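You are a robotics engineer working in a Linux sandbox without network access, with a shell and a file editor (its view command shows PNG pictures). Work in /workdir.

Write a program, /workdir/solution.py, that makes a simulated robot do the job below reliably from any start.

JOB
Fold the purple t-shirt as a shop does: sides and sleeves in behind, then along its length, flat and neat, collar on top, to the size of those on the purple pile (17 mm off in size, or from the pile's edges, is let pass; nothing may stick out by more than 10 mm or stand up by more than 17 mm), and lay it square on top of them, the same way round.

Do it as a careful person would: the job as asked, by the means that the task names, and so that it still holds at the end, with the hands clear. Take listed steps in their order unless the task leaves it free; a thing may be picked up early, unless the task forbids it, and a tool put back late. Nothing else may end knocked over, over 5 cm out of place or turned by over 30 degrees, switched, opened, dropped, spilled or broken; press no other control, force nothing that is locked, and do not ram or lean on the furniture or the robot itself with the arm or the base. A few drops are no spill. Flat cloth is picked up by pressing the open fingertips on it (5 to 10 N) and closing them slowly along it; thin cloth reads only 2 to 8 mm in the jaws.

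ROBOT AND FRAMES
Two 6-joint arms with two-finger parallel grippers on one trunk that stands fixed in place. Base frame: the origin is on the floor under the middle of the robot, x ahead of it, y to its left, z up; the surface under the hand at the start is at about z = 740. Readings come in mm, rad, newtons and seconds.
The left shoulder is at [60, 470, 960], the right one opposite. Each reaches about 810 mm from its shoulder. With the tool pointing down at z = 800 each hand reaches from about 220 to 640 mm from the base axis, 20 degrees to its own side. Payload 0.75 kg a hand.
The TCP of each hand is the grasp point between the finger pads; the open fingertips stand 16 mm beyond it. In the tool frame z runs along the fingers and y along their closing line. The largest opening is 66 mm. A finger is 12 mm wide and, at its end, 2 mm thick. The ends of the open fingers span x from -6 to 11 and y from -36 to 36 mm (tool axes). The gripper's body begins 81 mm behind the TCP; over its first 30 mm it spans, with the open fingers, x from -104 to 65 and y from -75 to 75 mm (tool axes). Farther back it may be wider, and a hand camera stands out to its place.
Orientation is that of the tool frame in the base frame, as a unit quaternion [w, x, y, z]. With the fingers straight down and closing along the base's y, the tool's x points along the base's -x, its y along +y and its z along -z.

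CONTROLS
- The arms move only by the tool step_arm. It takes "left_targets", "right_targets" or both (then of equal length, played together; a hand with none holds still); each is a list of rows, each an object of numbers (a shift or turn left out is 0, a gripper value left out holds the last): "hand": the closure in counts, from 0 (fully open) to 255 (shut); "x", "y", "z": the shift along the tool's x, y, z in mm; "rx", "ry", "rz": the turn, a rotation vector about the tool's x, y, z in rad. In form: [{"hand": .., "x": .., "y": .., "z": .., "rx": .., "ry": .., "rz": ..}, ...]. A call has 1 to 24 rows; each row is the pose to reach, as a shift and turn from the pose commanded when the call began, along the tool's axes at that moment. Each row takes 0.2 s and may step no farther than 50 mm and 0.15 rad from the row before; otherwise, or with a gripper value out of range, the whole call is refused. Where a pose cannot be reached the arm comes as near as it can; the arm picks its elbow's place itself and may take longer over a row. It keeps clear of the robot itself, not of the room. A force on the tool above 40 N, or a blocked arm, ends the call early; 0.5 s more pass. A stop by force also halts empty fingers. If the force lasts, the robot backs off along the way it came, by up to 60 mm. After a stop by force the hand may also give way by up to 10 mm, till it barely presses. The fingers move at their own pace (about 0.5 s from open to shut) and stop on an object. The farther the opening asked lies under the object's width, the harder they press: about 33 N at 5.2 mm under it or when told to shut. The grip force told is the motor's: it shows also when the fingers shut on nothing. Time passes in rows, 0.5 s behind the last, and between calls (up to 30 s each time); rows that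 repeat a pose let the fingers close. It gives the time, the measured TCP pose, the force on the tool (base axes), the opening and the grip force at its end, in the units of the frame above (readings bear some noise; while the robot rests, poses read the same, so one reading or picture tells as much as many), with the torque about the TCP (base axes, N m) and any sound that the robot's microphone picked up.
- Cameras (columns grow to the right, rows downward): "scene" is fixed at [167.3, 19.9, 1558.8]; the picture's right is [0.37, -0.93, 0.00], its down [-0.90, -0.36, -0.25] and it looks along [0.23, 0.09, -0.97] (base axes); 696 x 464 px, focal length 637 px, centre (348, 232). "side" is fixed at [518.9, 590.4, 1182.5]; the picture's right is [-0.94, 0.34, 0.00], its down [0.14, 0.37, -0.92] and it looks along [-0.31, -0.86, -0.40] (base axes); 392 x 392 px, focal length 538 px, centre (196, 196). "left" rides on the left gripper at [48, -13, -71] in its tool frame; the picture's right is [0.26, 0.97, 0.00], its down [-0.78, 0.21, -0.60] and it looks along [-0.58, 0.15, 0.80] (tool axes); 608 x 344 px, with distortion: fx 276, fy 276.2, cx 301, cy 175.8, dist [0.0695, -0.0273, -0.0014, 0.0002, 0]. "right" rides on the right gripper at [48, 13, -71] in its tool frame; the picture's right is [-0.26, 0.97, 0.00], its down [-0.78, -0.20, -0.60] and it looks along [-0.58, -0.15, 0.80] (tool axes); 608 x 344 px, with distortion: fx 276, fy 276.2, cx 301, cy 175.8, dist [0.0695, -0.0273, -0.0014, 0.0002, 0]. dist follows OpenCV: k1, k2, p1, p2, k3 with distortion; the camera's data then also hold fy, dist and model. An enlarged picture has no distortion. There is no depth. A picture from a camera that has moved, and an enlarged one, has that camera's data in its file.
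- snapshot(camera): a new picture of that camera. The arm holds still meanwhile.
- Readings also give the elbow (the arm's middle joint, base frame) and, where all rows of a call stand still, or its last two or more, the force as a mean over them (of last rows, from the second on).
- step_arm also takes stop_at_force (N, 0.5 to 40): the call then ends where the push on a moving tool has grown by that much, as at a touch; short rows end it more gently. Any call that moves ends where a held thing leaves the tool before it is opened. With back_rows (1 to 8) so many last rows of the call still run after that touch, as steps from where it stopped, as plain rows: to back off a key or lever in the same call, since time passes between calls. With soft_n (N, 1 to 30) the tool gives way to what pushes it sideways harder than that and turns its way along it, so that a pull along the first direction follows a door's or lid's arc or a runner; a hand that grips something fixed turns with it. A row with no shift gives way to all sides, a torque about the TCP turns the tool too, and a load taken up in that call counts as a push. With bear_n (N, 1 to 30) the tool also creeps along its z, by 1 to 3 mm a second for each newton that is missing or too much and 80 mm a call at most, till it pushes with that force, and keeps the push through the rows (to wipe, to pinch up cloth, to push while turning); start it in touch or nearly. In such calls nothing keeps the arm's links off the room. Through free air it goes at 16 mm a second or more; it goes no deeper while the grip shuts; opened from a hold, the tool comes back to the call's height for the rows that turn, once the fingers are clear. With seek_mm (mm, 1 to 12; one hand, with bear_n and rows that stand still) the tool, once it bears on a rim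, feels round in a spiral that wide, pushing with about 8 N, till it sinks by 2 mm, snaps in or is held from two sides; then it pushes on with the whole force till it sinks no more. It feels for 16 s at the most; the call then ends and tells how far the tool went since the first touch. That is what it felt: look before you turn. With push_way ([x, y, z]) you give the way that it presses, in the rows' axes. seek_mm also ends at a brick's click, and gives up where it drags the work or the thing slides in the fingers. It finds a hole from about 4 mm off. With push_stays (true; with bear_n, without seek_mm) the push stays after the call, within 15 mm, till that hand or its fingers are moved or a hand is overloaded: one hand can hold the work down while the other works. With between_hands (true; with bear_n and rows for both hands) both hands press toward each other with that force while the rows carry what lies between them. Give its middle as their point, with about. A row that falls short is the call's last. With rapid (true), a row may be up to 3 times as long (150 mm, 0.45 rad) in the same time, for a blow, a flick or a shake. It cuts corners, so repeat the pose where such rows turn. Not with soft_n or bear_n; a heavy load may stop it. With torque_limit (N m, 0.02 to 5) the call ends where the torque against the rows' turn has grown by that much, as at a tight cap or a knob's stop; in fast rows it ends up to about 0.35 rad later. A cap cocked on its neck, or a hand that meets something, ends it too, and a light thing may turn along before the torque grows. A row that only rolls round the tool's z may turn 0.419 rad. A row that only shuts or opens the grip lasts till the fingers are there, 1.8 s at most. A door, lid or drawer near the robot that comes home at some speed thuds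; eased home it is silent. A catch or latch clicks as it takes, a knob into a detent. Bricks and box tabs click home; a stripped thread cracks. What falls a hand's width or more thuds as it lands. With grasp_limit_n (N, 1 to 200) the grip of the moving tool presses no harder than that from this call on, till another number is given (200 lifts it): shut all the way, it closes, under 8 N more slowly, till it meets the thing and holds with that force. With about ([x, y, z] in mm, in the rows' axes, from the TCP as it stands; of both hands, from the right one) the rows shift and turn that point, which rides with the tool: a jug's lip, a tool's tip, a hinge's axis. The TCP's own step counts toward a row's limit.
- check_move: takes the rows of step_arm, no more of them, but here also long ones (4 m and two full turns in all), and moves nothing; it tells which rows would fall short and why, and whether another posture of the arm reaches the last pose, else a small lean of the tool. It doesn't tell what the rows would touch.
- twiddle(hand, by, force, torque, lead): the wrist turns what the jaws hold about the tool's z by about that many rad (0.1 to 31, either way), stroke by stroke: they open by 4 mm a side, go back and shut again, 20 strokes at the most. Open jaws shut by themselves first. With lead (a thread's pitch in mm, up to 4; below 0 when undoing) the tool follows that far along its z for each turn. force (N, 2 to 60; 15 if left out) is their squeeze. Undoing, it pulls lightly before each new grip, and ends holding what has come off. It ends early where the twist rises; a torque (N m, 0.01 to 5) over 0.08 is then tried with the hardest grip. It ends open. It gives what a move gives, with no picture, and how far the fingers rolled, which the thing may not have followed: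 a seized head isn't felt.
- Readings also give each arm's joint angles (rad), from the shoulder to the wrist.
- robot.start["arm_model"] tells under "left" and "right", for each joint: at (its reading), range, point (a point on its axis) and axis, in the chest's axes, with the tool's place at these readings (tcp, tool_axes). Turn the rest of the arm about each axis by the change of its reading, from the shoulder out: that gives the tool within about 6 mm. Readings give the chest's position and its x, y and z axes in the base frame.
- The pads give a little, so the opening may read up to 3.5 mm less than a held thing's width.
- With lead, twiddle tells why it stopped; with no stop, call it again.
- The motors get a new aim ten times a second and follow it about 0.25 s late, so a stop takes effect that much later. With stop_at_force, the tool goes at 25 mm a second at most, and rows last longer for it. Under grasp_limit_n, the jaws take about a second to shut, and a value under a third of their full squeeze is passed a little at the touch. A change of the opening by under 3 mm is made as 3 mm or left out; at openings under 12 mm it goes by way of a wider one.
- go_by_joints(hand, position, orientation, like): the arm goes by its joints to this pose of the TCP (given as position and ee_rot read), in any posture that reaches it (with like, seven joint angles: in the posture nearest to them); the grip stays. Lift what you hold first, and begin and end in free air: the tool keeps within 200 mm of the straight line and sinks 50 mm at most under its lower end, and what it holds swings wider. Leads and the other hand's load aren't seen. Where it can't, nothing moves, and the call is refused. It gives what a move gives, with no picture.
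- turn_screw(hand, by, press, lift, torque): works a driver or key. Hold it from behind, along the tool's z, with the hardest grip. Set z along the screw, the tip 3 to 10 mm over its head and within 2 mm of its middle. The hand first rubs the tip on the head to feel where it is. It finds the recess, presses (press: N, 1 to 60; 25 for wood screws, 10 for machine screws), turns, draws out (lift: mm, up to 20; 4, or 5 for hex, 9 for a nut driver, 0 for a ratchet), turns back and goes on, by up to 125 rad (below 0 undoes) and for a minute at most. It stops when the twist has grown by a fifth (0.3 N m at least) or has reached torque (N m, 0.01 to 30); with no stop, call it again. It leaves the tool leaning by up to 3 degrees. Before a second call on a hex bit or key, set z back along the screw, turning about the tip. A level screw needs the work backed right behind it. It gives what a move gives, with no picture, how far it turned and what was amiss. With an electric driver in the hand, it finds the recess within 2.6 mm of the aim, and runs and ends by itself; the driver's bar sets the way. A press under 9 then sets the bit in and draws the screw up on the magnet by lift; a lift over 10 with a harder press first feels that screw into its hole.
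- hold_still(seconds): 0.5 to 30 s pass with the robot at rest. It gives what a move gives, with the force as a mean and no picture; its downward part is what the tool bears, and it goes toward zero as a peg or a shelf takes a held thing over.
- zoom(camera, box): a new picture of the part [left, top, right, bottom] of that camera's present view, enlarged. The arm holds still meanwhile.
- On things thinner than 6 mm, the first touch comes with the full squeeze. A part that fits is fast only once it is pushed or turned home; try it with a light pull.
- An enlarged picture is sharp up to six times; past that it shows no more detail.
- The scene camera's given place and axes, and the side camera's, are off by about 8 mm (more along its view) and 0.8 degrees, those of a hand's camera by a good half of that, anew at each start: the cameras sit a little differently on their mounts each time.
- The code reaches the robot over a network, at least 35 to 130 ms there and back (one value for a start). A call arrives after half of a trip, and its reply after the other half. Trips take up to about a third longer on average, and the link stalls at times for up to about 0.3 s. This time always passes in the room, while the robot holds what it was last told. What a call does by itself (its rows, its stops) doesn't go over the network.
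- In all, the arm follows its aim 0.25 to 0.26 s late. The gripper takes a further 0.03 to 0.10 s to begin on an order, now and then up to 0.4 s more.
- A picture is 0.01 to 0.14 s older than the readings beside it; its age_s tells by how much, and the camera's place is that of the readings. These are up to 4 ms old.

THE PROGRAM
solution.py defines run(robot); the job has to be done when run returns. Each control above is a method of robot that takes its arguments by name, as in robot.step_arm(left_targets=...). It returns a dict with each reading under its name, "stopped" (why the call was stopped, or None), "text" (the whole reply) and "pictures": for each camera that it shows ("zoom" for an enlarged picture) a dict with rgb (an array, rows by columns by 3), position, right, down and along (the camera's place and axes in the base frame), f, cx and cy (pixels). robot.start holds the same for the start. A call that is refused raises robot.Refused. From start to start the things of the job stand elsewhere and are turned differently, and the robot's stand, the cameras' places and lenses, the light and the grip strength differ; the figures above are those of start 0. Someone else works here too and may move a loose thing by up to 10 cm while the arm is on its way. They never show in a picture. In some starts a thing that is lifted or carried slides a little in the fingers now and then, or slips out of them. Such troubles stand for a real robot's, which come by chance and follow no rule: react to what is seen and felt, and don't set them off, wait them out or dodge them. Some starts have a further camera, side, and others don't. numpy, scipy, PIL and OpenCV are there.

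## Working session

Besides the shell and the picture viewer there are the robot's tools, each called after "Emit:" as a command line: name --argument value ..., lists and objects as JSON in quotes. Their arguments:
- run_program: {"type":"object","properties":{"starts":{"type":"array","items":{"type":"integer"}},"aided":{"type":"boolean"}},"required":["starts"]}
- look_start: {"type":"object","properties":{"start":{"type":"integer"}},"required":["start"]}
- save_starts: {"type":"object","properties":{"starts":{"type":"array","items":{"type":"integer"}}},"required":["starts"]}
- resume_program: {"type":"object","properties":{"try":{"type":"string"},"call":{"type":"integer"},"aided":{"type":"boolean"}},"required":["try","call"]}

Start 0 reads:
time: 0.0
left_position: [316.1, 156.6, 1028.2]
left_ee_rot: [-0.005, 0.001, 1.0, 0.005]
left_ft_force: [0.5, -0.3, -0.4]
left_torque: [0.04, -0.01, -0.04]
left_finger_gap: 66.0
left_gripper_force: 0.0
left_joint angles: [0.885, 0.166, 0.0, 1.466, 0.002, 1.525, 0.881]
left_elbow: [129.1, 385.9, 1246.0]
right_position: [272.8, -94.5, 1070.7]
right_ee_rot: [-0.003, -0.002, 1.0, -0.007]
right_ft_force: [-0.1, 0.0, -0.4]
right_torque: [0.03, -0.06, -0.03]
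right_finger_gap: 66.0
right_gripper_force: 0.1
right_joint angles: [1.056, 0.269, 0.0, 1.18, 0.0, 1.71, 1.051]
right_elbow: [127.0, -351.1, 1233.1]
chest position: [0.0, -0.2, 960.0]
chest axes: [[1.0, 0.0, 0.0], [0.0, 1.0, 0.0], [0.0, 0.0, 1.0]]
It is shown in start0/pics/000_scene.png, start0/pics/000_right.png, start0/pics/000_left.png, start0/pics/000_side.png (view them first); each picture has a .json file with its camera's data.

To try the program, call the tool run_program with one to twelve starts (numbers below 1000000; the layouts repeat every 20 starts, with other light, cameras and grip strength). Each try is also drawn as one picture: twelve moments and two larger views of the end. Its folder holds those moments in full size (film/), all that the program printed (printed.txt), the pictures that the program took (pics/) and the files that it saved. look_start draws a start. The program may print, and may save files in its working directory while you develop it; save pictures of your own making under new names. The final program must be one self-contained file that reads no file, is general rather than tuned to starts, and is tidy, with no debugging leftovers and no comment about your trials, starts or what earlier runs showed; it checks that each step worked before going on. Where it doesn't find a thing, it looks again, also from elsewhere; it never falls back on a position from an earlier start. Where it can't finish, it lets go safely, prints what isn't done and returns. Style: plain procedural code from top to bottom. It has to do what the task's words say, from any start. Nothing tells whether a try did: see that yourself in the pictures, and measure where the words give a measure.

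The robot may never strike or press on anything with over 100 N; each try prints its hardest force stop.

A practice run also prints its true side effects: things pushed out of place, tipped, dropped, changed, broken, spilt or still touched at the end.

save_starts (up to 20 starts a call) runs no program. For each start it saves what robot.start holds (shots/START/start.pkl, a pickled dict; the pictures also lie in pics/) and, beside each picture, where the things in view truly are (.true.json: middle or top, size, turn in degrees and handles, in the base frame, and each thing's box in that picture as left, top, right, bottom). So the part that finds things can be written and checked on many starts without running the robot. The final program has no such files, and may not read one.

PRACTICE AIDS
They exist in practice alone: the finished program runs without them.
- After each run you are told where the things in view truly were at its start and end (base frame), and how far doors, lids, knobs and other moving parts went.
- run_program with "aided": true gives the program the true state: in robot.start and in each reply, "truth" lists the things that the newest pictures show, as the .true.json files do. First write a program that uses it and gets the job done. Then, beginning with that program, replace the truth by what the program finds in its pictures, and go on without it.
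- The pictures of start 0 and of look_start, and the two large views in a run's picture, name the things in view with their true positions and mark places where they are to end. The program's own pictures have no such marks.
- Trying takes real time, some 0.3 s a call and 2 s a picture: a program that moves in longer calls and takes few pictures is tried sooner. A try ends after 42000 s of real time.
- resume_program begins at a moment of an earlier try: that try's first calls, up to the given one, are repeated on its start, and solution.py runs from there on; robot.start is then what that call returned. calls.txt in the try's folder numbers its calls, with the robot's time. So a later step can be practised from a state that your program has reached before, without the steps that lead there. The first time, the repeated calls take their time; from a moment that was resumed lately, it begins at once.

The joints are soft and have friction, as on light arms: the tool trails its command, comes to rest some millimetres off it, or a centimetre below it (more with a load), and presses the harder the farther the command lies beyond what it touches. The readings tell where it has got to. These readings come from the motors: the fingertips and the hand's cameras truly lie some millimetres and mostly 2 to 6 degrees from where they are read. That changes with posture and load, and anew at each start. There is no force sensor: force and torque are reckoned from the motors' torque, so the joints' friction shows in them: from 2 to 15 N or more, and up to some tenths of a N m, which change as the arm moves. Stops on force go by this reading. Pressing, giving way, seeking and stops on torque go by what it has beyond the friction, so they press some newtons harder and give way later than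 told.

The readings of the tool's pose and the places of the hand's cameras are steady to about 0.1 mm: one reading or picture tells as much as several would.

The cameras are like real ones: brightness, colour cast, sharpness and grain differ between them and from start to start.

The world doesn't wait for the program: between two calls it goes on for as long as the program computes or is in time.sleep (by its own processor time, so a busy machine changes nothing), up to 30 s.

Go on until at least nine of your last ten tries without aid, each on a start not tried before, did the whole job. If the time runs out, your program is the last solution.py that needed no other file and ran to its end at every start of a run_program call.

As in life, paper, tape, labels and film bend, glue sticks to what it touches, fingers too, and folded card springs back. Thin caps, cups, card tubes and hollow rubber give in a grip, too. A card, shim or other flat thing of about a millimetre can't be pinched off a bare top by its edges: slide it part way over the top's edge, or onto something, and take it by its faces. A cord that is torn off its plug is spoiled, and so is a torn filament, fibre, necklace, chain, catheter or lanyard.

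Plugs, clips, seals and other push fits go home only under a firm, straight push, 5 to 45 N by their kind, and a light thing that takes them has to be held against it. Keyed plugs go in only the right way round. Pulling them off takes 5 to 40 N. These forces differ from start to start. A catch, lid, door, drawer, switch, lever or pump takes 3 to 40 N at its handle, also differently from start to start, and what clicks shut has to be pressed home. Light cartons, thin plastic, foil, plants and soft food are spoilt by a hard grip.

```bash
cd /workdir; ls -laR . | head -50; for f in start0/pics/*.json; do echo $f; cat $f; echo; done; nproc; free -g; python3 -c "import cv2, scipy, numpy; print(cv2.__version__, scipy.__version__, numpy.__version__)"
```

```text
.:
total 16
drwxr-xr-x  4 agent agent 4096 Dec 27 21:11 .
drwxr-xr-x 22 root  root  4096 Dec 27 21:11 ..
drwxr-xr-x  2 agent agent 4096 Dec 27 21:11 pics
drwxr-xr-x  3 agent agent 4096 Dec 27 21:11 start0

./pics:
total 8
drwxr-xr-x 2 agent agent 4096 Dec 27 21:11 .
drwxr-xr-x 4 agent agent 4096 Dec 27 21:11 ..

./start0:
total 12
drwxr-xr-x 3 agent agent 4096 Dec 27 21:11 .
drwxr-xr-x 4 agent agent 4096 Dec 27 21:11 ..
drwxr-xr-x 2 agent agent 4096 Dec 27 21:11 pics

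./start0/pics:
total 1356
drwxr-xr-x 2 agent agent   4096 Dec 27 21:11 .
drwxr-xr-x 3 agent agent   4096 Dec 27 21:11 ..
-rw-r--r-- 1 agent agent    275 Jan  1  1970 000_left.json
-rw-r--r-- 1 agent agent 310962 Jan  1  1970 000_left.png
-rw-r--r-- 1 agent agent    276 Jan  1  1970 000_right.json
-rw-r--r-- 1 agent agent 307102 Jan  1  1970 000_right.png
-rw-r--r-- 1 agent agent    195 Jan  1  1970 000_scene.json
-rw-r--r-- 1 agent agent 478078 Jan  1  1970 000_scene.png
-rw-r--r-- 1 agent agent    196 Jan  1  1970 000_side.json
-rw-r--r-- 1 agent agent 264316 Jan  1  1970 000_side.png
start0/pics/000_left.json
{"position": [268.6, 142.6, 1100.4], "right": [-0.2526, 0.9674, 0.0127], "down": [0.7833, 0.1968, 0.5898], "along": [0.5681, 0.1589, -0.8074], "f": 276.0, "cx": 301.0, "cy": 175.8, "fy": 276.2, "dist": [0.0695, -0.0273, -0.0014, 0.0002, 0], "model": "radial", "age_s": 0.038}
start0/pics/000_right.json
{"position": [224.9, -80.5, 1141.8], "right": [0.2527, 0.9674, -0.0155], "down": [0.7812, -0.1946, 0.5932], "along": [0.5709, -0.162, -0.8049], "f": 276.0, "cx": 301.0, "cy": 175.8, "fy": 276.2, "dist": [0.0695, -0.0273, -0.0014, 0.0002, 0], "model": "radial", "age_s": 0.029}
start0/pics/000_scene.json
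{"position": [167.3, 19.9, 1558.8], "right": [0.3677, -0.9299, 0.0], "down": [-0.9007, -0.3562, -0.2487], "along": [0.2313, 0.0915, -0.9686], "f": 637.4, "cx": 348.0, "cy": 232.0, "age_s": 0.023}
start0/pics/000_side.json
{"position": [518.9, 590.4, 1182.5], "right": [-0.9398, 0.3418, 0.0], "down": [0.1358, 0.3733, -0.9177], "along": [-0.3137, -0.8625, -0.3972], "f": 538.5, "cx": 196.0, "cy": 196.0, "age_s": 0.039}
2
               total        used        free      shared  buff/cache   available
Mem:               3           0           3           0           0           3
Swap:              0           0           0
4.12.0 1.16.1 2.3.5
```

View /workdir/start0/pics/000_scene.png

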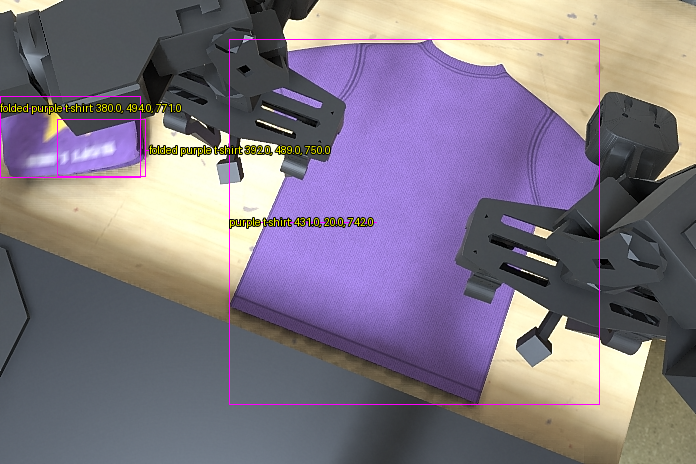

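View /workdir/start0/pics/000_right.png

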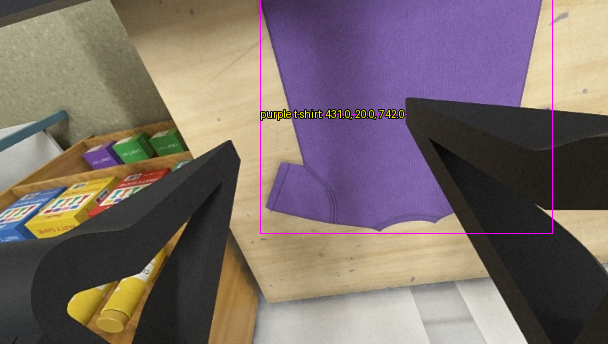

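View /workdir/start0/pics/000_left.png

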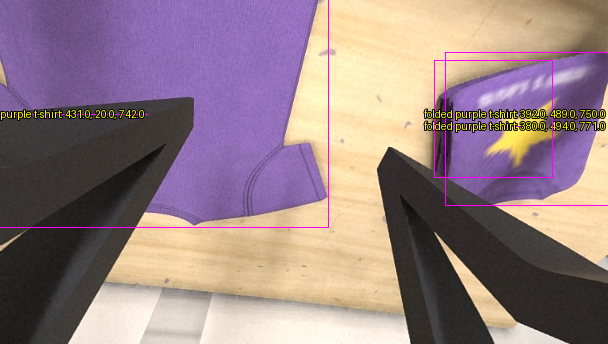

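View /workdir/start0/pics/000_side.png

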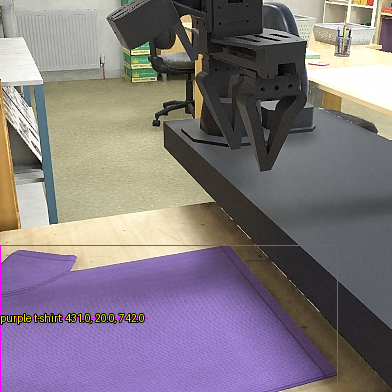

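Emit:
save_starts --starts '[0,1,2,3,4,5,6,7,8,9,10,11,12,13,14,15,16,17,18,19]'

```text
shots/0: start.pkl, pics/000_scene.true.json, pics/000_right.true.json, pics/000_left.true.json, pics/000_side.true.json
shots/1: start.pkl, pics/000_scene.true.json, pics/000_right.true.json, pics/000_left.true.json, pics/000_side.true.json
shots/2: start.pkl, pics/000_scene.true.json, pics/000_right.true.json, pics/000_left.true.json, pics/000_side.true.json
shots/3: start.pkl, pics/000_scene.true.json, pics/000_right.true.json, pics/000_left.true.json, pics/000_side.true.json
shots/4: start.pkl, pics/000_scene.true.json, pics/000_right.true.json, pics/000_left.true.json, pics/000_side.true.json
shots/5: start.pkl, pics/000_scene.true.json, pics/000_right.true.json, pics/000_left.true.json, pics/000_side.true.json
shots/6: start.pkl, pics/000_scene.true.json, pics/000_right.true.json, pics/000_left.true.json, pics/000_side.true.json
shots/7: start.pkl, pics/000_scene.true.json, pics/000_right.true.json, pics/000_left.true.json, pics/000_side.true.json
shots/8: start.pkl, pics/000_scene.true.json, pics/000_right.true.json, pics/000_left.true.json, pics/000_side.true.json
shots/9: start.pkl, pics/000_scene.true.json, pics/000_right.true.json, pics/000_left.true.json, pics/000_side.true.json
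shots/10: start.pkl, pics/000_scene.true.json, pics/000_right.true.json, pics/000_left.true.json, pics/000_side.true.json
shots/11: start.pkl, pics/000_scene.true.json, pics/000_right.true.json, pics/000_left.true.json, pics/000_side.true.json
shots/12: start.pkl, pics/000_scene.true.json, pics/000_right.true.json, pics/000_left.true.json, pics/000_side.true.json
shots/13: start.pkl, pics/000_scene.true.json, pics/000_right.true.json, pics/000_left.true.json, pics/000_side.true.json
shots/14: start.pkl, pics/000_scene.true.json, pics/000_right.true.json, pics/000_left.true.json, pics/000_side.true.json
shots/15: start.pkl, pics/000_scene.true.json, pics/000_right.true.json, pics/000_left.true.json, pics/000_side.true.json
shots/16: start.pkl, pics/000_scene.true.json, pics/000_right.true.json, pics/000_left.true.json, pics/000_side.true.json
shots/17: start.pkl, pics/000_scene.true.json, pics/000_right.true.json, pics/000_left.true.json, pics/000_side.true.json
shots/18: start.pkl, pics/000_scene.true.json, pics/000_right.true.json, pics/000_left.true.json, pics/000_side.true.json
shots/19: start.pkl, pics/000_scene.true.json, pics/000_right.true.json, pics/000_left.true.json, pics/000_side.true.json
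```

Emit:
look_start --start 1

```text
time: 0.0
left_position: [475.1, 289.2, 966.3]
left_ee_rot: [-0.007, 0.002, 1.0, 0.003]
left_ft_force: [-0.4, 0.8, 1.2]
left_torque: [-0.01, 0.05, 0.0]
left_finger_gap: 66.0
left_gripper_force: 0.0
left_joint angles: [0.412, 0.358, 0.0, 1.395, 0.0, 1.405, 0.407]
left_elbow: [207.2, 406.1, 1219.9]
right_position: [334.2, -111.5, 975.2]
right_ee_rot: [-0.004, -0.003, 1.0, -0.006]
right_ft_force: [0.2, 0.7, 0.0]
right_torque: [-0.03, -0.01, 0.01]
right_finger_gap: 66.0
right_gripper_force: 0.1
right_joint angles: [0.918, 0.347, 0.0, 1.381, 0.0, 1.429, 0.913]
right_elbow: [156.1, -344.0, 1221.8]
chest position: [-0.1, -0.0, 960.0]
chest axes: [[1.0, 0.0, 0.0], [0.0, 1.0, 0.0], [0.0, 0.0, 1.0]]
pictures: runs/002_start1/pics/000_scene.png, runs/002_start1/pics/000_right.png, runs/002_start1/pics/000_left.png, runs/002_start1/pics/000_side.png
```

```bash
cd /workdir; cat shots/0/pics/000_scene.true.json; echo; cat shots/0/pics/000_left.true.json; echo; python3 -c "
import pickle,json
s=pickle.load(open('shots/0/start.pkl','rb'))
for k,v in s.items():
    if k=='pictures':
        for c,p in v.items(): print(c,{a:(b if a!='rgb' else b.shape) for a,b in p.items()})
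    else: print(k,':',v)
"
python3 - <<'E'
import pickle,numpy as np,cv2
ims=[]
for i in range(20):
    s=pickle.load(open(f'/workdir/shots/{i}/start.pkl','rb'))
    im=s['pictures']['scene']['rgb']
    print(i,im.shape,s['pictures']['scene']['position'],s['pictures']['scene']['f'],list(s['pictures']))
    im=cv2.resize(im,(480,320)).copy()
    cv2.putText(im,str(i),(5,25),0,1,(255,0,0),2)
    ims.append(im)
M=np.vstack([np.hstack(ims[i*4:i*4+4]) for i in range(5)])
cv2.imwrite('/workdir/pics/all_scene.png',M[:,:,::-1])
E
```

```text
{"time_s": 0.0, "things": [{"name": "purple t-shirt", "centre": [431.0, 20.0, 742.0], "corners": [[546.0, 272.0, 743.0], [200.0, 186.0, 742.0], [200.0, -147.0, 742.0], [546.0, -232.0, 743.0]], "top_z": 748.0, "own_corners": [[200.0, -147.0, 742.0], [200.0, 186.0, 742.0], [546.0, 272.0, 743.0], [546.0, -232.0, 743.0]], "lies_open": 1.0, "neck": [634.0, 20.0, 742.0], "box": [229, 39, 599, 404]}, {"name": "folded purple t-shirt", "centre": [380.0, 494.0, 771.0], "size": [189.0, 229.0, 21.0], "yaw": -59.0, "tilt": 0, "foot_top_z": [761.0, 782.0], "box": [0, 96, 140, 177]}, {"name": "folded purple t-shirt", "centre": [392.0, 489.0, 750.0], "size": [189.0, 229.0, 21.0], "yaw": -62.0, "tilt": 0, "foot_top_z": [738.0, 762.0], "box": [57, 119, 145, 176]}]}
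{"time_s": 0.0, "things": [{"name": "purple t-shirt", "centre": [431.0, 20.0, 742.0], "corners": [[546.0, 272.0, 743.0], [200.0, 186.0, 742.0], [200.0, -147.0, 742.0], [546.0, -232.0, 743.0]], "top_z": 748.0, "own_corners": [[200.0, -147.0, 742.0], [200.0, 186.0, 742.0], [546.0, 272.0, 743.0], [546.0, -232.0, 743.0]], "lies_open": 1.0, "neck": [634.0, 20.0, 742.0], "box": [-13, -4, 328, 227]}, {"name": "folded purple t-shirt", "centre": [380.0, 494.0, 771.0], "size": [189.0, 229.0, 21.0], "yaw": -59.0, "tilt": 0, "foot_top_z": [761.0, 782.0], "box": [445, 52, 611, 205]}, {"name": "folded purple t-shirt", "centre": [392.0, 489.0, 750.0], "size": [189.0, 229.0, 21.0], "yaw": -62.0, "tilt": 0, "foot_top_z": [738.0, 762.0], "box": [434, 60, 552, 177]}]}
stopped : None
text : time: 0.0
left_position: [316.1, 156.6, 1028.2]
left_ee_rot: [-0.005, 0.001, 1.0, 0.005]
left_ft_force: [0.5, -0.3, -0.4]
left_torque: [0.04, -0.01, -0.04]
left_finger_gap: 66.0
left_gripper_force: 0.0
left_joint angles: [0.885, 0.166, 0.0, 1.466, 0.002, 1.525, 0.881]
left_elbow: [129.1, 385.9, 1246.0]
right_position: [272.8, -94.5, 1070.7]
right_ee_rot: [-0.003, -0.002, 1.0, -0.007]
right_ft_force: [-0.1, 0.0, -0.4]
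right_torque: [0.03, -0.06, -0.03]
right_finger_gap: 66.0
right_gripper_force: 0.1
right_joint angles: [1.056, 0.269, 0.0, 1.18, 0.0, 1.71, 1.051]
right_elbow: [127.0, -351.1, 1233.1]
chest position: [0.0, -0.2, 960.0]
chest axes: [[1.0, 0.0, 0.0], [0.0, 1.0, 0.0], [0.0, 0.0, 1.0]]
time : 0.0
left_position : [316.1, 156.6, 1028.2]
left_ee_rot : [-0.005, 0.001, 1.0, 0.005]
left_ft_force : [0.5, -0.3, -0.4]
left_torque : [0.04, -0.01, -0.04]
left_finger_gap : 66.0
left_gripper_force : 0.0
left_joint angles : [0.885, 0.166, 0.0, 1.466, 0.002, 1.525, 0.881]
left_elbow : [129.1, 385.9, 1246.0]
right_position : [272.8, -94.5, 1070.7]
right_ee_rot : [-0.003, -0.002, 1.0, -0.007]
right_ft_force : [-0.1, 0.0, -0.4]
right_torque : [0.03, -0.06, -0.03]
right_finger_gap : 66.0
right_gripper_force : 0.1
right_joint angles : [1.056, 0.269, 0.0, 1.18, 0.0, 1.71, 1.051]
right_elbow : [127.0, -351.1, 1233.1]
chest position : [0.0, -0.2, 960.0]
chest axes : [[1.0, 0.0, 0.0], [0.0, 1.0, 0.0], [0.0, 0.0, 1.0]]
scene {'position': array([ 167.3,   19.9, 1558.8]), 'right': array([ 0.3677, -0.9299,  0.    ]), 'down': array([-0.9007, -0.3562, -0.2487]), 'along': array([ 0.2313,  0.0915, -0.9686]), 'f': 637.4, 'cx': 348.0, 'cy': 232.0, 'age_s': 0.023, 'rgb': (464, 696, 3)}
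right {'position': array([ 224.9,  -80.5, 1141.8]), 'right': array([ 0.2527,  0.9674, -0.0155]), 'down': array([ 0.7812, -0.1946,  0.5932]), 'along': array([ 0.5709, -0.162 , -0.8049]), 'f': 276.0, 'cx': 301.0, 'cy': 175.8, 'fy': 276.2, 'dist': array([ 0.0695, -0.0273, -0.0014,  0.0002,  0.    ]), 'model': 'radial', 'age_s': 0.029, 'rgb': (344, 608, 3)}
left {'position': array([ 268.6,  142.6, 1100.4]), 'right': array([-0.2526,  0.9674,  0.0127]), 'down': array([0.7833, 0.1968, 0.5898]), 'along': array([ 0.5681,  0.1589, -0.8074]), 'f': 276.0, 'cx': 301.0, 'cy': 175.8, 'fy': 276.2, 'dist': array([ 0.0695, -0.0273, -0.0014,  0.0002,  0.    ]), 'model': 'radial', 'age_s': 0.038, 'rgb': (344, 608, 3)}
side {'position': array([ 518.9,  590.4, 1182.5]), 'right': array([-0.9398,  0.3418,  0.    ]), 'down': array([ 0.1358,  0.3733, -0.9177]), 'along': array([-0.3137, -0.8625, -0.3972]), 'f': 538.5, 'cx': 196.0, 'cy': 196.0, 'age_s': 0.039, 'rgb': (392, 392, 3)}
arm_model : {'left': {'at': [0.88453, 0.16598, 0.0, 1.46555, 0.00262, 1.52507, 0.88122], 'range': [[-3.05433, 3.05433], [-1.81514, 1.22173], [0.0, 0.0], [0.03491, 3.10669], [-3.05433, 3.05433], [-1.8326, 2.19911], [-3.05433, 3.05433]], 'point': [[60.0, 470.0, -48.1], [60.0, 470.0, 0.0], [60.0, 470.0, 0.0], [128.6, 386.2, 286.0], [255.1, 231.8, 273.9], [318.4, 154.6, 267.8], [317.2, 155.6, 163.1]], 'axis': [[0.0, 0.0, -1.0], [0.7736, 0.6336, 0.0], [0.0, 0.0, 0.0], [0.7736, 0.6336, 0.0], [-0.6325, 0.7722, 0.0606], [0.7735, 0.6338, -0.0026], [0.0115, -0.0099, 0.9999]], 'slides': [False, False, False, False, False, False, False], 'tcp': [316.1, 156.5, 68.1], 'tool_axes': [[-0.9999, 0.0024, 0.0107], [0.0025, 0.9999, 0.0099], [-0.0107, 0.0099, -0.9999]]}, 'right': {'at': [1.05558, 0.26826, 0.0, 1.17932, -0.00017, 1.71007, 1.05034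], 'range': [[-3.05433, 3.05433], [-1.81514, 1.22173], [0.0, 0.0], [0.03491, 3.10669], [-3.05433, 3.05433], [-1.8326, 2.19911], [-3.05433, 3.05433]], 'point': [[60.0, -470.0, -48.0], [60.0, -470.0, 0.0], [60.0, -470.0, 0.0], [127.5, -350.8, 273.5], [225.3, -178.1, 298.1], [274.2, -91.8, 310.4], [273.4, -93.2, 205.6]], 'axis': [[0.0, 0.0, 1.0], [-0.8702, 0.4927, 0.0], [0.0, 0.0, 0.0], [-0.8702, 0.4927, 0.0], [0.489, 0.8636, 0.1229], [-0.8702, 0.4927, -0.0001], [-0.0078, -0.014, -0.9999]], 'slides': [False, False, False, False, False, False, False], 'tcp': [272.7, -94.5, 110.6], 'tool_axes': [[-1.0, -0.0044, 0.0071], [-0.0045, 0.9999, -0.014], [-0.007, -0.014, -0.9999]]}}
0 (464, 696, 3) [ 167.3   19.9 1558.8] 637.4 ['scene', 'right', 'left', 'side']
1 (464, 696, 3) [  80.1   51.2 1566.2] 637.4 ['scene', 'right', 'left', 'side']
2 (464, 696, 3) [ 439.2  -26.2 1555.5] 637.4 ['scene', 'right', 'left', 'side']
3 (464, 696, 3) [ 125.9  -13.8 1550.1] 637.4 ['scene', 'right', 'left', 'side']
4 (464, 696, 3) [ 212.9   20.5 1573.3] 637.4 ['scene', 'right', 'left', 'side']
5 (464, 696, 3) [ 142.4  -32.  1555.8] 637.4 ['scene', 'right', 'left', 'side']
6 (464, 696, 3) [  51.7   15.  1544.4] 637.4 ['scene', 'right', 'left', 'side']
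7 (464, 696, 3) [ 108.2   25.  1543.7] 637.4 ['scene', 'right', 'left', 'side']
8 (464, 696, 3) [ 142.1  296.4 1526.4] 637.4 ['scene', 'right', 'left', 'side']
9 (464, 696, 3) [ 174.6   54.2 1559.8] 637.4 ['scene', 'right', 'left', 'side']
10 (464, 696, 3) [  81.3 -110.5 1524.8] 637.4 ['scene', 'right', 'left', 'side']
11 (464, 696, 3) [ 350.2    7.1 1570.2] 637.4 ['scene', 'right', 'left', 'side']
12 (464, 696, 3) [ 105.7  168.  1534. ] 637.4 ['scene', 'right', 'left', 'side']
13 (464, 696, 3) [  69.   141.3 1517.9] 637.4 ['scene', 'right', 'left', 'side']
14 (464, 696, 3) [ 486.7  138.3 1538. ] 637.4 ['scene', 'right', 'left', 'side']
15 (464, 696, 3) [ 241.3   12.3 1569.2] 637.4 ['scene', 'right', 'left', 'side']
16 (464, 696, 3) [ 120.3   63.7 1563.3] 637.4 ['scene', 'right', 'left', 'side']
17 (464, 696, 3) [ 164.7    8.3 1582.8] 637.4 ['scene', 'right', 'left', 'side']
18 (464, 696, 3) [ 207.8   -5.4 1568. ] 637.4 ['scene', 'right', 'left', 'side']
19 (464, 696, 3) [ 418.3 -154.8 1545.8] 637.4 ['scene', 'right', 'left', 'side']
```

View /workdir/pics/all_scene.png

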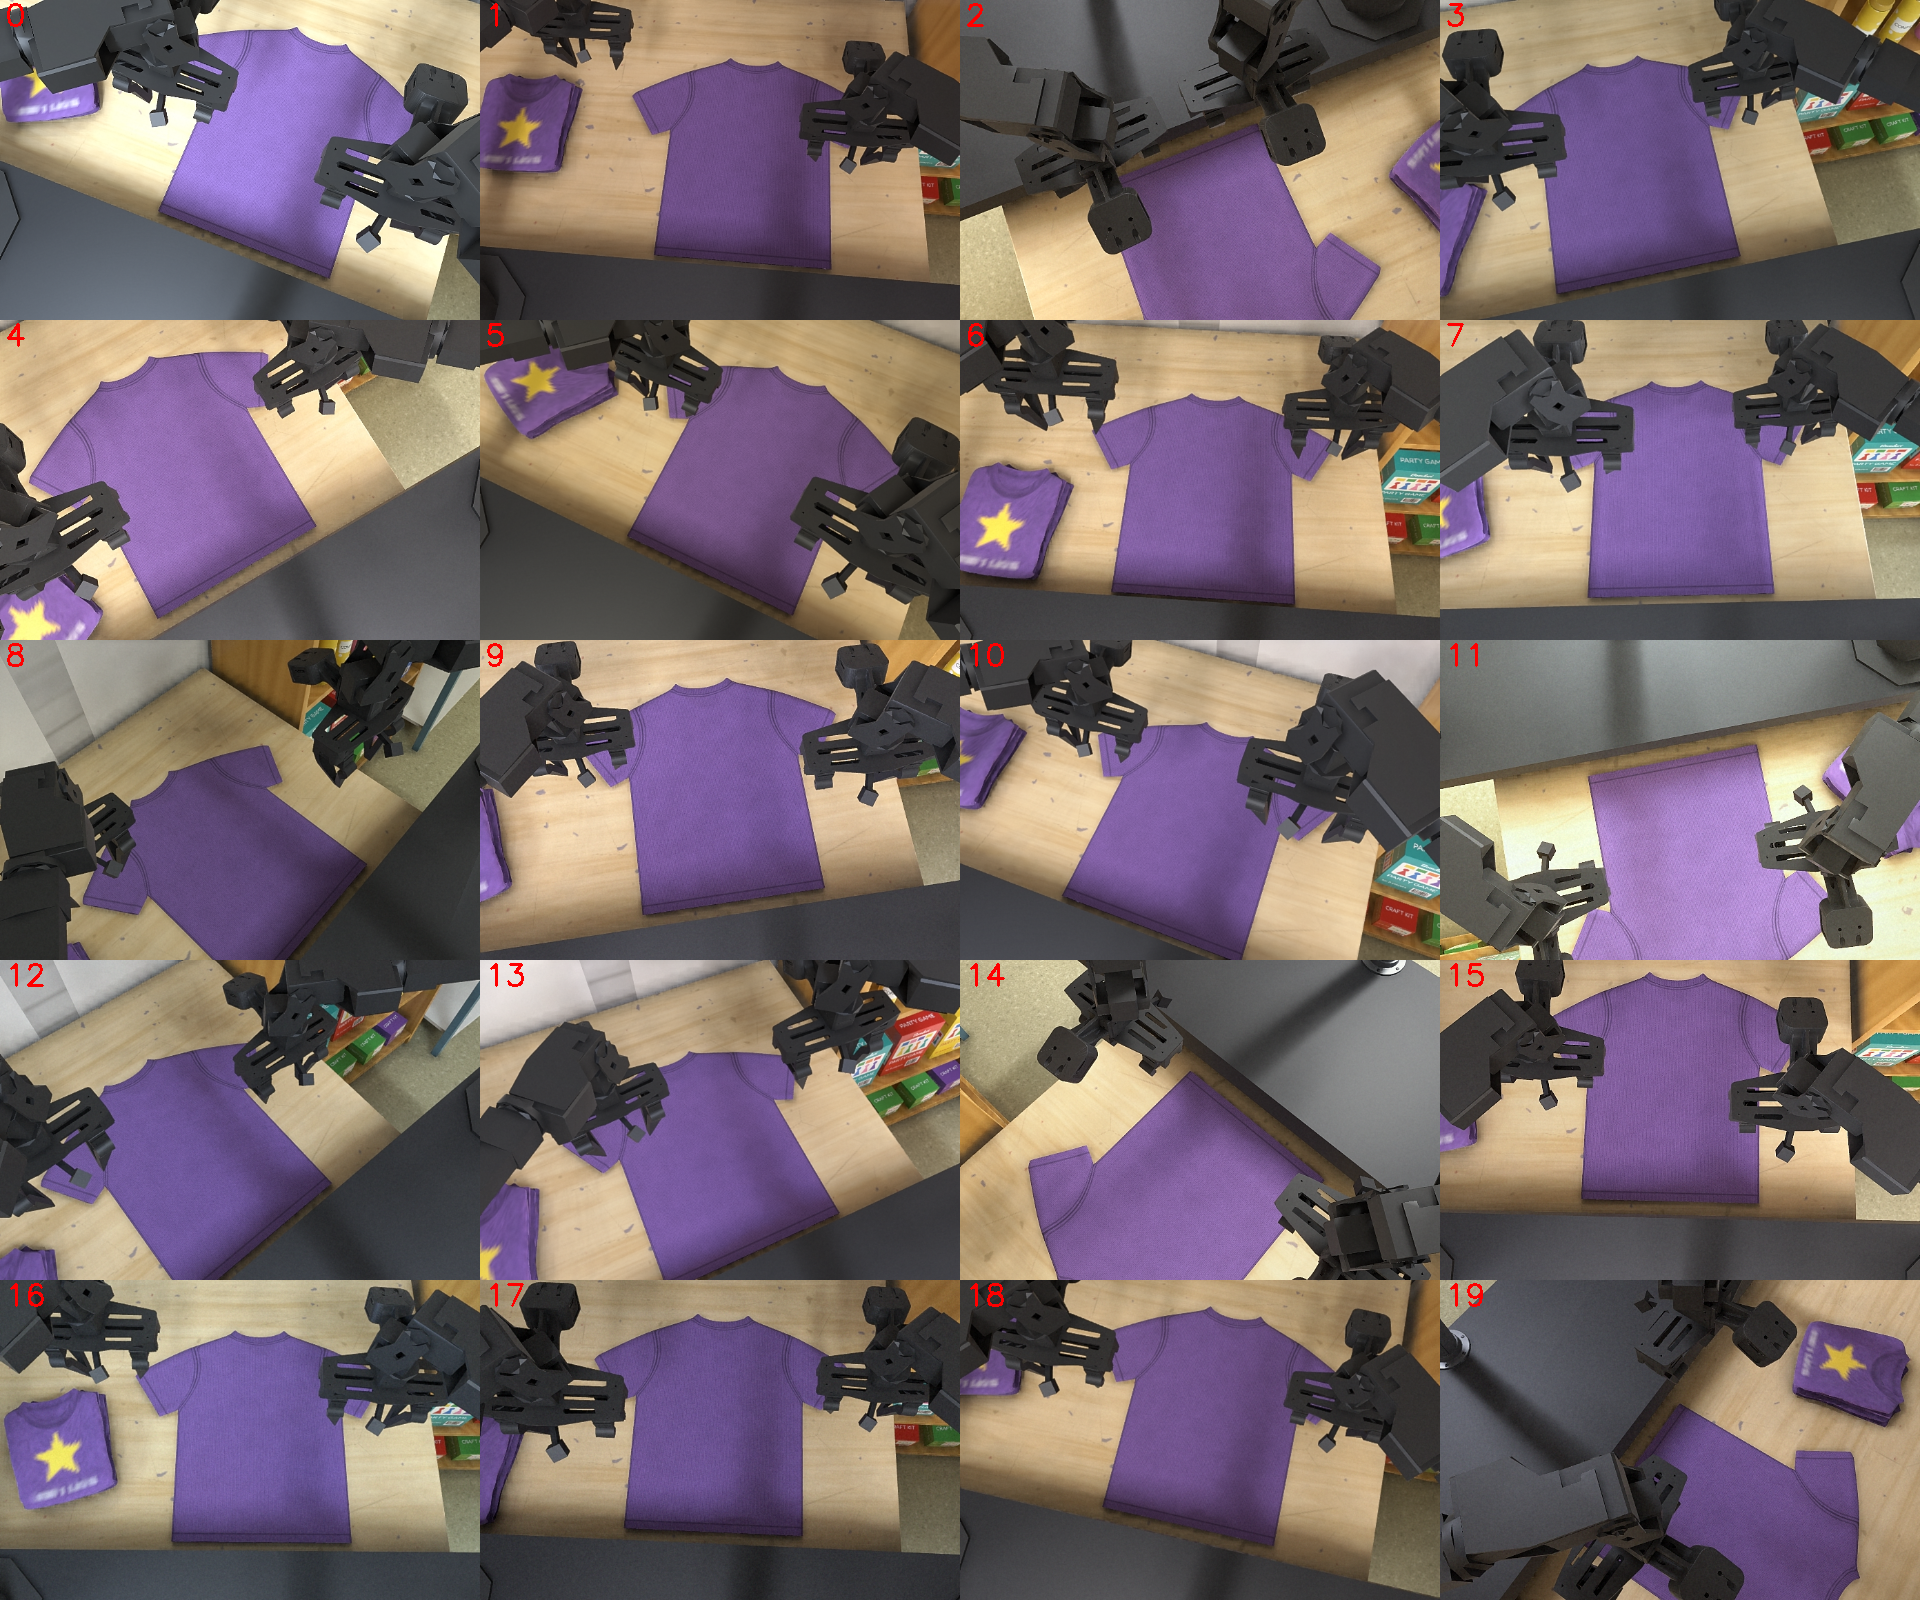

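```bash
cd /workdir; python3 - <<'E'
import pickle,numpy as np,cv2,json
for i in range(20):
    seen={}
    for c in ['scene','left','right','side']:
        for t in json.load(open(f'shots/{i}/pics/000_{c}.true.json'))['things']:
            seen[(t['name'],tuple(t['centre']))]=t
    print('---',i)
    for k,t in seen.items():
        t=dict(t); t.pop('box'); t.pop('corners',None)
        print('  ',t)
    s=pickle.load(open(f'/workdir/shots/{i}/start.pkl','rb'))
    print('  ',s['left_position'],s['right_position'],s['chest position'],s['arm_model']['left']['point'][1],s['arm_model']['right']['point'][1])
for cam in ['left','side']:
  ims=[]
  for i in range(20):
    s=pickle.load(open(f'/workdir/shots/{i}/start.pkl','rb'))
    im=s['pictures'][cam]['rgb']
    im=cv2.resize(im,(480,272) if cam!='side' else (392,392)).copy()
    cv2.putText(im,str(i),(5,25),0,1,(255,0,0),2)
    ims.append(im)
  M=np.vstack([np.hstack(ims[i*4:i*4+4]) for i in range(5)]) if cam!='side' else np.vstack([np.hstack(ims[i*5:i*5+5]) for i in range(4)])
  cv2.imwrite(f'/workdir/pics/all_{cam}.png',M[:,:,::-1])
E
```

```text
--- 0
   {'name': 'purple t-shirt', 'centre': [431.0, 20.0, 742.0], 'top_z': 748.0, 'own_corners': [[200.0, -147.0, 742.0], [200.0, 186.0, 742.0], [546.0, 272.0, 743.0], [546.0, -232.0, 743.0]], 'lies_open': 1.0, 'neck': [634.0, 20.0, 742.0]}Traceback (most recent call last):
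  File "<stdin>", line 9, in <module>
KeyError: 'box'
```

View /workdir/pics/all_left.png

```text
The path /workdir/pics/all_left.png does not exist. Please provide a valid path.
```

View /workdir/pics/all_side.png

```text
The path /workdir/pics/all_side.png does not exist. Please provide a valid path.
```

View /workdir/runs/002_start1/pics/000_scene.png

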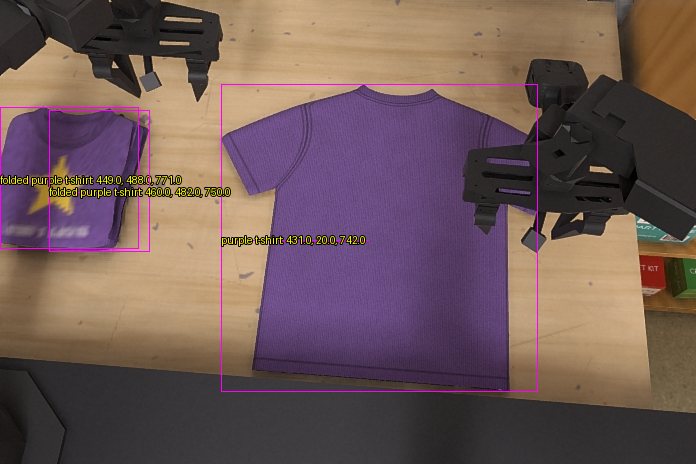

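```bash
cd /workdir; python3 - <<'E'
import pickle,numpy as np,cv2,json
for i in range(20):
    seen={}
    for c in ['scene','left','right','side']:
        for t in json.load(open(f'shots/{i}/pics/000_{c}.true.json'))['things']:
            seen[(t['name'],tuple(t['centre']))]=t
    print('---',i)
    for k,t in seen.items():
        t=dict(t); t.pop('box',None); t.pop('corners',None)
        print('  ',list(t.values()))
    s=pickle.load(open(f'/workdir/shots/{i}/start.pkl','rb'))
    print('  ',s['left_position'],s['right_position'],s['chest position'],s['arm_model']['left']['point'][1],s['arm_model']['right']['point'][1])
for cam in ['left','side']:
  ims=[]
  for i in range(20):
    s=pickle.load(open(f'/workdir/shots/{i}/start.pkl','rb'))
    im=s['pictures'][cam]['rgb']
    im=cv2.resize(im,(480,272) if cam!='side' else (392,392)).copy()
    cv2.putText(im,str(i),(5,25),0,1,(255,0,0),2)
    ims.append(im)
  M=np.vstack([np.hstack(ims[i*4:i*4+4]) for i in range(5)]) if cam!='side' else np.vstack([np.hstack(ims[i*5:i*5+5]) for i in range(4)])
  cv2.imwrite(f'/workdir/pics/all_{cam}.png',M[:,:,::-1])
E
```

```text
--- 0
   ['purple t-shirt', [431.0, 20.0, 742.0], 748.0, [[200.0, -147.0, 742.0], [200.0, 186.0, 742.0], [546.0, 272.0, 743.0], [546.0, -232.0, 743.0]], 1.0, [634.0, 20.0, 742.0]]
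   ['folded purple t-shirt', [380.0, 494.0, 771.0], [189.0, 229.0, 21.0], -59.0, 0, [761.0, 782.0]]
   ['folded purple t-shirt', [392.0, 489.0, 750.0], [189.0, 229.0, 21.0], -62.0, 0, [738.0, 762.0]]
   [316.1, 156.6, 1028.2] [272.8, -94.5, 1070.7] [0.0, -0.2, 960.0] [60.0, 470.0, 0.0] [60.0, -470.0, 0.0]
--- 1
   ['purple t-shirt', [431.0, 20.0, 742.0], 748.0, [[200.0, -147.0, 742.0], [200.0, 186.0, 742.0], [546.0, 272.0, 743.0], [546.0, -232.0, 743.0]], 1.0, [634.0, 20.0, 742.0]]
   ['folded purple t-shirt', [449.0, 488.0, 771.0], [189.0, 229.0, 21.0], -88.0, 0, [761.0, 782.0]]
   ['folded purple t-shirt', [460.0, 482.0, 750.0], [189.0, 229.0, 21.0], -90.0, 0, [738.0, 762.0]]
   [475.1, 289.2, 966.3] [334.2, -111.5, 975.2] [-0.1, -0.0, 960.0] [60.0, 470.0, 0.0] [60.0, -470.0, 0.0]
--- 2
   ['purple t-shirt', [431.0, 20.0, 742.0], 748.0, [[200.0, -147.0, 742.0], [200.0, 186.0, 742.0], [546.0, 272.0, 743.0], [546.0, -232.0, 743.0]], 1.0, [634.0, 20.0, 742.0]]
   [268.6, 107.2, 1067.9] [276.2, -82.8, 1049.9] [0.1, -0.0, 959.9] [60.0, 470.0, 0.0] [60.0, -470.0, 0.0]
--- 3
   ['purple t-shirt', [431.0, 20.0, 742.0], 748.0, [[200.0, -147.0, 742.0], [200.0, 186.0, 742.0], [546.0, 272.0, 743.0], [546.0, -232.0, 743.0]], 1.0, [634.0, 20.0, 742.0]]
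   ['folded purple t-shirt', [357.0, 418.0, 771.0], [189.0, 229.0, 21.0], -108.0, 0, [761.0, 782.0]]
   ['confetti tube', [570.0, -474.0, 845.0], [44.0, 42.0, 150.0], -95.0, 0, [770.0, 920.0]]
   ['folded purple t-shirt', [363.0, 409.0, 750.0], [189.0, 229.0, 21.0], -111.0, 0, [738.0, 762.0]]
   [318.3, 153.7, 1055.6] [384.6, -161.1, 986.9] [-0.1, -0.1, 960.0] [60.0, 470.0, 0.0] [60.0, -470.0, 0.0]
--- 4
   ['purple t-shirt', [431.0, 20.0, 742.0], 748.0, [[200.0, -147.0, 742.0], [200.0, 186.0, 742.0], [546.0, 272.0, 743.0], [546.0, -232.0, 743.0]], 1.0, [634.0, 20.0, 742.0]]
   ['confetti tube', [570.0, -474.0, 845.0], [44.0, 42.0, 150.0], -95.0, 0, [770.0, 920.0]]
   ['folded purple t-shirt', [319.0, 380.0, 771.0], [189.0, 229.0, 21.0], -68.0, 0, [761.0, 782.0]]
   ['folded purple t-shirt', [332.0, 377.0, 750.0], [189.0, 229.0, 21.0], -70.0, 0, [738.0, 762.0]]
   ['bubble tub', [568.0, -467.0, 1172.0], [36.0, 34.0, 105.0], -89.0, 0, [1120.0, 1225.0]]
   ['confetti tube', [575.0, -557.0, 845.0], [44.0, 42.0, 150.0], -88.0, 0, [770.0, 920.0]]
   [319.5, 150.6, 1058.3] [374.7, -183.5, 967.3] [-0.0, -0.1, 960.1] [60.0, 470.0, 0.0] [60.0, -470.0, 0.0]
--- 5
   ['purple t-shirt', [431.0, 20.0, 742.0], 748.0, [[200.0, -147.0, 742.0], [200.0, 186.0, 742.0], [546.0, 272.0, 743.0], [546.0, -232.0, 743.0]], 1.0, [634.0, 20.0, 742.0]]
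   ['folded purple t-shirt', [416.0, 475.0, 771.0], [189.0, 229.0, 21.0], -118.0, 0, [761.0, 782.0]]
   ['folded purple t-shirt', [420.0, 468.0, 750.0], [189.0, 229.0, 21.0], -121.0, 0, [738.0, 762.0]]
   [383.4, 164.9, 987.9] [260.6, -125.2, 1075.2] [0.1, -0.0, 959.9] [60.0, 470.0, 0.0] [60.0, -470.0, 0.0]
--- 6
   ['purple t-shirt', [431.0, 20.0, 742.0], 748.0, [[200.0, -147.0, 742.0], [200.0, 186.0, 742.0], [546.0, 272.0, 743.0], [546.0, -232.0, 743.0]], 1.0, [634.0, 20.0, 742.0]]
   ['folded purple t-shirt', [321.0, 401.0, 771.0], [189.0, 229.0, 21.0], -94.0, 0, [761.0, 782.0]]
   ['folded purple t-shirt', [331.0, 388.0, 750.0], [189.0, 229.0, 21.0], -97.0, 0, [738.0, 762.0]]
   ['confetti tube', [570.0, -474.0, 845.0], [44.0, 42.0, 150.0], -95.0, 0, [770.0, 920.0]]
   [360.5, 209.5, 1055.3] [389.9, -146.1, 970.5] [-0.1, 0.0, 959.9] [60.0, 470.0, 0.0] [60.0, -470.0, 0.0]
--- 7
   ['purple t-shirt', [431.0, 20.0, 742.0], 748.0, [[200.0, -147.0, 742.0], [200.0, 186.0, 742.0], [546.0, 272.0, 743.0], [546.0, -232.0, 743.0]], 1.0, [634.0, 20.0, 742.0]]
   ['confetti tube', [570.0, -474.0, 845.0], [44.0, 42.0, 150.0], -95.0, 0, [770.0, 920.0]]
   ['folded purple t-shirt', [378.0, 486.0, 771.0], [189.0, 229.0, 21.0], -71.0, 0, [761.0, 782.0]]
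   [321.5, 147.3, 1058.6] [394.7, -131.6, 972.3] [0.0, 0.2, 960.0] [60.0, 470.0, 0.0] [60.0, -470.0, 0.0]
--- 8
   ['purple t-shirt', [431.0, 20.0, 742.0], 748.0, [[200.0, -147.0, 742.0], [200.0, 186.0, 742.0], [546.0, 272.0, 743.0], [546.0, -232.0, 743.0]], 1.0, [634.0, 20.0, 742.0]]
   ['folded purple t-shirt', [398.0, 431.0, 771.0], [189.0, 229.0, 21.0], -93.0, 0, [761.0, 782.0]]
   ['folded purple t-shirt', [408.0, 419.0, 750.0], [189.0, 229.0, 21.0], -96.0, 0, [738.0, 762.0]]
   [426.0, 252.8, 989.7] [276.0, -84.1, 1048.1] [-0.0, 0.1, 960.3] [60.0, 470.0, 0.0] [60.0, -470.0, 0.0]
--- 9
   ['purple t-shirt', [431.0, 20.0, 742.0], 748.0, [[200.0, -147.0, 742.0], [200.0, 186.0, 742.0], [546.0, 272.0, 743.0], [546.0, -232.0, 743.0]], 1.0, [634.0, 20.0, 742.0]]
   ['folded purple t-shirt', [361.0, 522.0, 771.0], [189.0, 229.0, 21.0], -75.0, 0, [761.0, 782.0]]
   ['folded purple t-shirt', [374.0, 524.0, 750.0], [189.0, 229.0, 21.0], -77.0, 0, [738.0, 762.0]]
   ['confetti tube', [570.0, -474.0, 845.0], [44.0, 42.0, 150.0], -95.0, 0, [770.0, 920.0]]
   [406.1, 202.1, 974.8] [324.2, -137.9, 1014.6] [0.1, 0.0, 959.9] [60.0, 470.0, 0.0] [60.0, -470.0, 0.0]
--- 10
   ['purple t-shirt', [431.0, 20.0, 742.0], 748.0, [[200.0, -147.0, 742.0], [200.0, 186.0, 742.0], [546.0, 272.0, 743.0], [546.0, -232.0, 743.0]], 1.0, [634.0, 20.0, 742.0]]
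   ['folded purple t-shirt', [385.0, 513.0, 771.0], [189.0, 229.0, 21.0], -82.0, 0, [761.0, 782.0]]
   ['folded purple t-shirt', [399.0, 512.0, 750.0], [189.0, 229.0, 21.0], -85.0, 0, [738.0, 762.0]]
   ['bubble tub', [568.0, -467.0, 1172.0], [36.0, 34.0, 105.0], -89.0, 0, [1120.0, 1225.0]]
   [385.8, 157.0, 966.9] [320.4, -148.9, 1062.5] [-0.0, 0.0, 960.0] [60.0, 470.0, 0.0] [60.0, -470.0, 0.0]
--- 11
   ['purple t-shirt', [431.0, 20.0, 742.0], 748.0, [[200.0, -147.0, 742.0], [200.0, 186.0, 742.0], [546.0, 272.0, 743.0], [546.0, -232.0, 743.0]], 1.0, [634.0, 20.0, 742.0]]
   ['folded purple t-shirt', [330.0, 419.0, 771.0], [189.0, 229.0, 21.0], -59.0, 0, [761.0, 782.0]]
   ['folded purple t-shirt', [342.0, 414.0, 750.0], [189.0, 229.0, 21.0], -61.0, 0, [738.0, 762.0]]
   ['confetti tube', [570.0, -474.0, 845.0], [44.0, 42.0, 150.0], -95.0, 0, [770.0, 920.0]]
   [379.5, 172.8, 997.5] [384.6, -159.2, 972.4] [0.0, 0.1, 959.9] [60.0, 470.0, 0.0] [60.0, -470.0, 0.0]
--- 12
   ['purple t-shirt', [431.0, 20.0, 742.0], 748.0, [[200.0, -147.0, 742.0], [200.0, 186.0, 742.0], [546.0, 272.0, 743.0], [546.0, -232.0, 743.0]], 1.0, [634.0, 20.0, 742.0]]
   ['folded purple t-shirt', [360.0, 439.0, 771.0], [189.0, 229.0, 21.0], -107.0, 0, [761.0, 782.0]]
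   ['folded purple t-shirt', [367.0, 430.0, 750.0], [189.0, 229.0, 21.0], -110.0, 0, [738.0, 762.0]]
   [363.7, 204.2, 1036.5] [335.4, -107.6, 973.8] [0.1, -0.1, 960.0] [60.0, 470.0, 0.0] [60.0, -470.0, 0.0]
--- 13
   ['purple t-shirt', [431.0, 20.0, 742.0], 748.0, [[200.0, -147.0, 742.0], [200.0, 186.0, 742.0], [546.0, 272.0, 743.0], [546.0, -232.0, 743.0]], 1.0, [634.0, 20.0, 742.0]]
   ['folded purple t-shirt', [389.0, 455.0, 771.0], [189.0, 229.0, 21.0], -98.0, 0, [761.0, 782.0]]
   ['folded purple t-shirt', [398.0, 440.0, 750.0], [189.0, 229.0, 21.0], -101.0, 0, [738.0, 762.0]]
   [383.8, 162.7, 968.2] [332.2, -118.2, 1030.9] [-0.1, -0.1, 959.9] [60.0, 470.0, 0.0] [60.0, -470.0, 0.0]
--- 14
   ['purple t-shirt', [431.0, 20.0, 742.0], 748.0, [[200.0, -147.0, 742.0], [200.0, 186.0, 742.0], [546.0, 272.0, 743.0], [546.0, -232.0, 743.0]], 1.0, [634.0, 20.0, 742.0]]
   ['folded purple t-shirt', [461.0, 506.0, 771.0], [189.0, 229.0, 21.0], -72.0, 0, [761.0, 782.0]]
   ['folded purple t-shirt', [474.0, 506.0, 750.0], [189.0, 229.0, 21.0], -75.0, 0, [738.0, 762.0]]
   ['confetti tube', [570.0, -474.0, 845.0], [44.0, 42.0, 150.0], -95.0, 0, [770.0, 920.0]]
   [358.1, 215.0, 1008.0] [326.5, -131.6, 1001.5] [-0.1, 0.0, 960.1] [60.0, 470.0, 0.0] [60.0, -470.0, 0.0]
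--- 15
   ['purple t-shirt', [431.0, 20.0, 742.0], 748.0, [[200.0, -147.0, 742.0], [200.0, 186.0, 742.0], [546.0, 272.0, 743.0], [546.0, -232.0, 743.0]], 1.0, [634.0, 20.0, 742.0]]
   ['folded purple t-shirt', [385.0, 490.0, 771.0], [189.0, 229.0, 21.0], -80.0, 0, [761.0, 782.0]]
   ['folded purple t-shirt', [398.0, 490.0, 750.0], [189.0, 229.0, 21.0], -83.0, 0, [738.0, 762.0]]
   [378.6, 174.0, 985.0] [329.5, -126.3, 1001.6] [0.0, -0.0, 960.1] [60.0, 470.0, 0.0] [60.0, -470.0, 0.0]
--- 16
   ['purple t-shirt', [431.0, 20.0, 742.0], 748.0, [[200.0, -147.0, 742.0], [200.0, 186.0, 742.0], [546.0, 272.0, 743.0], [546.0, -232.0, 743.0]], 1.0, [634.0, 20.0, 742.0]]
   ['folded purple t-shirt', [376.0, 406.0, 771.0], [189.0, 229.0, 21.0], -72.0, 0, [761.0, 782.0]]
   ['folded purple t-shirt', [389.0, 406.0, 750.0], [189.0, 229.0, 21.0], -75.0, 0, [738.0, 762.0]]
   [400.5, 237.7, 1040.2] [339.1, -97.6, 1024.9] [0.2, -0.0, 960.1] [60.0, 470.0, 0.0] [60.0, -470.0, 0.0]
--- 17
   ['purple t-shirt', [431.0, 20.0, 742.0], 748.0, [[200.0, -147.0, 742.0], [200.0, 186.0, 742.0], [546.0, 272.0, 743.0], [546.0, -232.0, 743.0]], 1.0, [634.0, 20.0, 742.0]]
   ['confetti tube', [570.0, -474.0, 845.0], [44.0, 42.0, 150.0], -95.0, 0, [770.0, 920.0]]
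   ['bubble tub', [568.0, -467.0, 1172.0], [36.0, 34.0, 105.0], -89.0, 0, [1120.0, 1225.0]]
   ['folded purple t-shirt', [306.0, 505.0, 771.0], [189.0, 229.0, 21.0], -95.0, 0, [761.0, 782.0]]
   ['confetti tube', [575.0, -557.0, 845.0], [44.0, 42.0, 150.0], -88.0, 0, [770.0, 920.0]]
   ['folded purple t-shirt', [316.0, 492.0, 750.0], [189.0, 229.0, 21.0], -97.0, 0, [738.0, 762.0]]
   [301.9, 183.0, 1073.9] [374.7, -182.0, 981.8] [-0.1, 0.1, 960.0] [60.0, 470.0, 0.0] [60.0, -470.0, 0.0]
--- 18
   ['purple t-shirt', [431.0, 20.0, 742.0], 748.0, [[200.0, -147.0, 742.0], [200.0, 186.0, 742.0], [546.0, 272.0, 743.0], [546.0, -232.0, 743.0]], 1.0, [634.0, 20.0, 742.0]]
   ['confetti tube', [570.0, -474.0, 845.0], [44.0, 42.0, 150.0], -95.0, 0, [770.0, 920.0]]
   ['folded purple t-shirt', [463.0, 511.0, 771.0], [189.0, 229.0, 21.0], -79.0, 0, [761.0, 782.0]]
   ['folded purple t-shirt', [476.0, 512.0, 750.0], [189.0, 229.0, 21.0], -81.0, 0, [738.0, 762.0]]
   [364.9, 202.7, 1033.1] [387.8, -151.0, 977.7] [0.1, 0.1, 960.0] [60.0, 470.0, 0.0] [60.0, -470.0, 0.0]
--- 19
   ['purple t-shirt', [431.0, 20.0, 742.0], 748.0, [[200.0, -147.0, 742.0], [200.0, 186.0, 742.0], [546.0, 272.0, 743.0], [546.0, -232.0, 743.0]], 1.0, [634.0, 20.0, 742.0]]
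   [266.2, 112.8, 1074.3] [331.8, -120.5, 1053.6] [-0.1, 0.1, 960.0] [60.0, 470.0, 0.0] [60.0, -470.0, 0.0]
```

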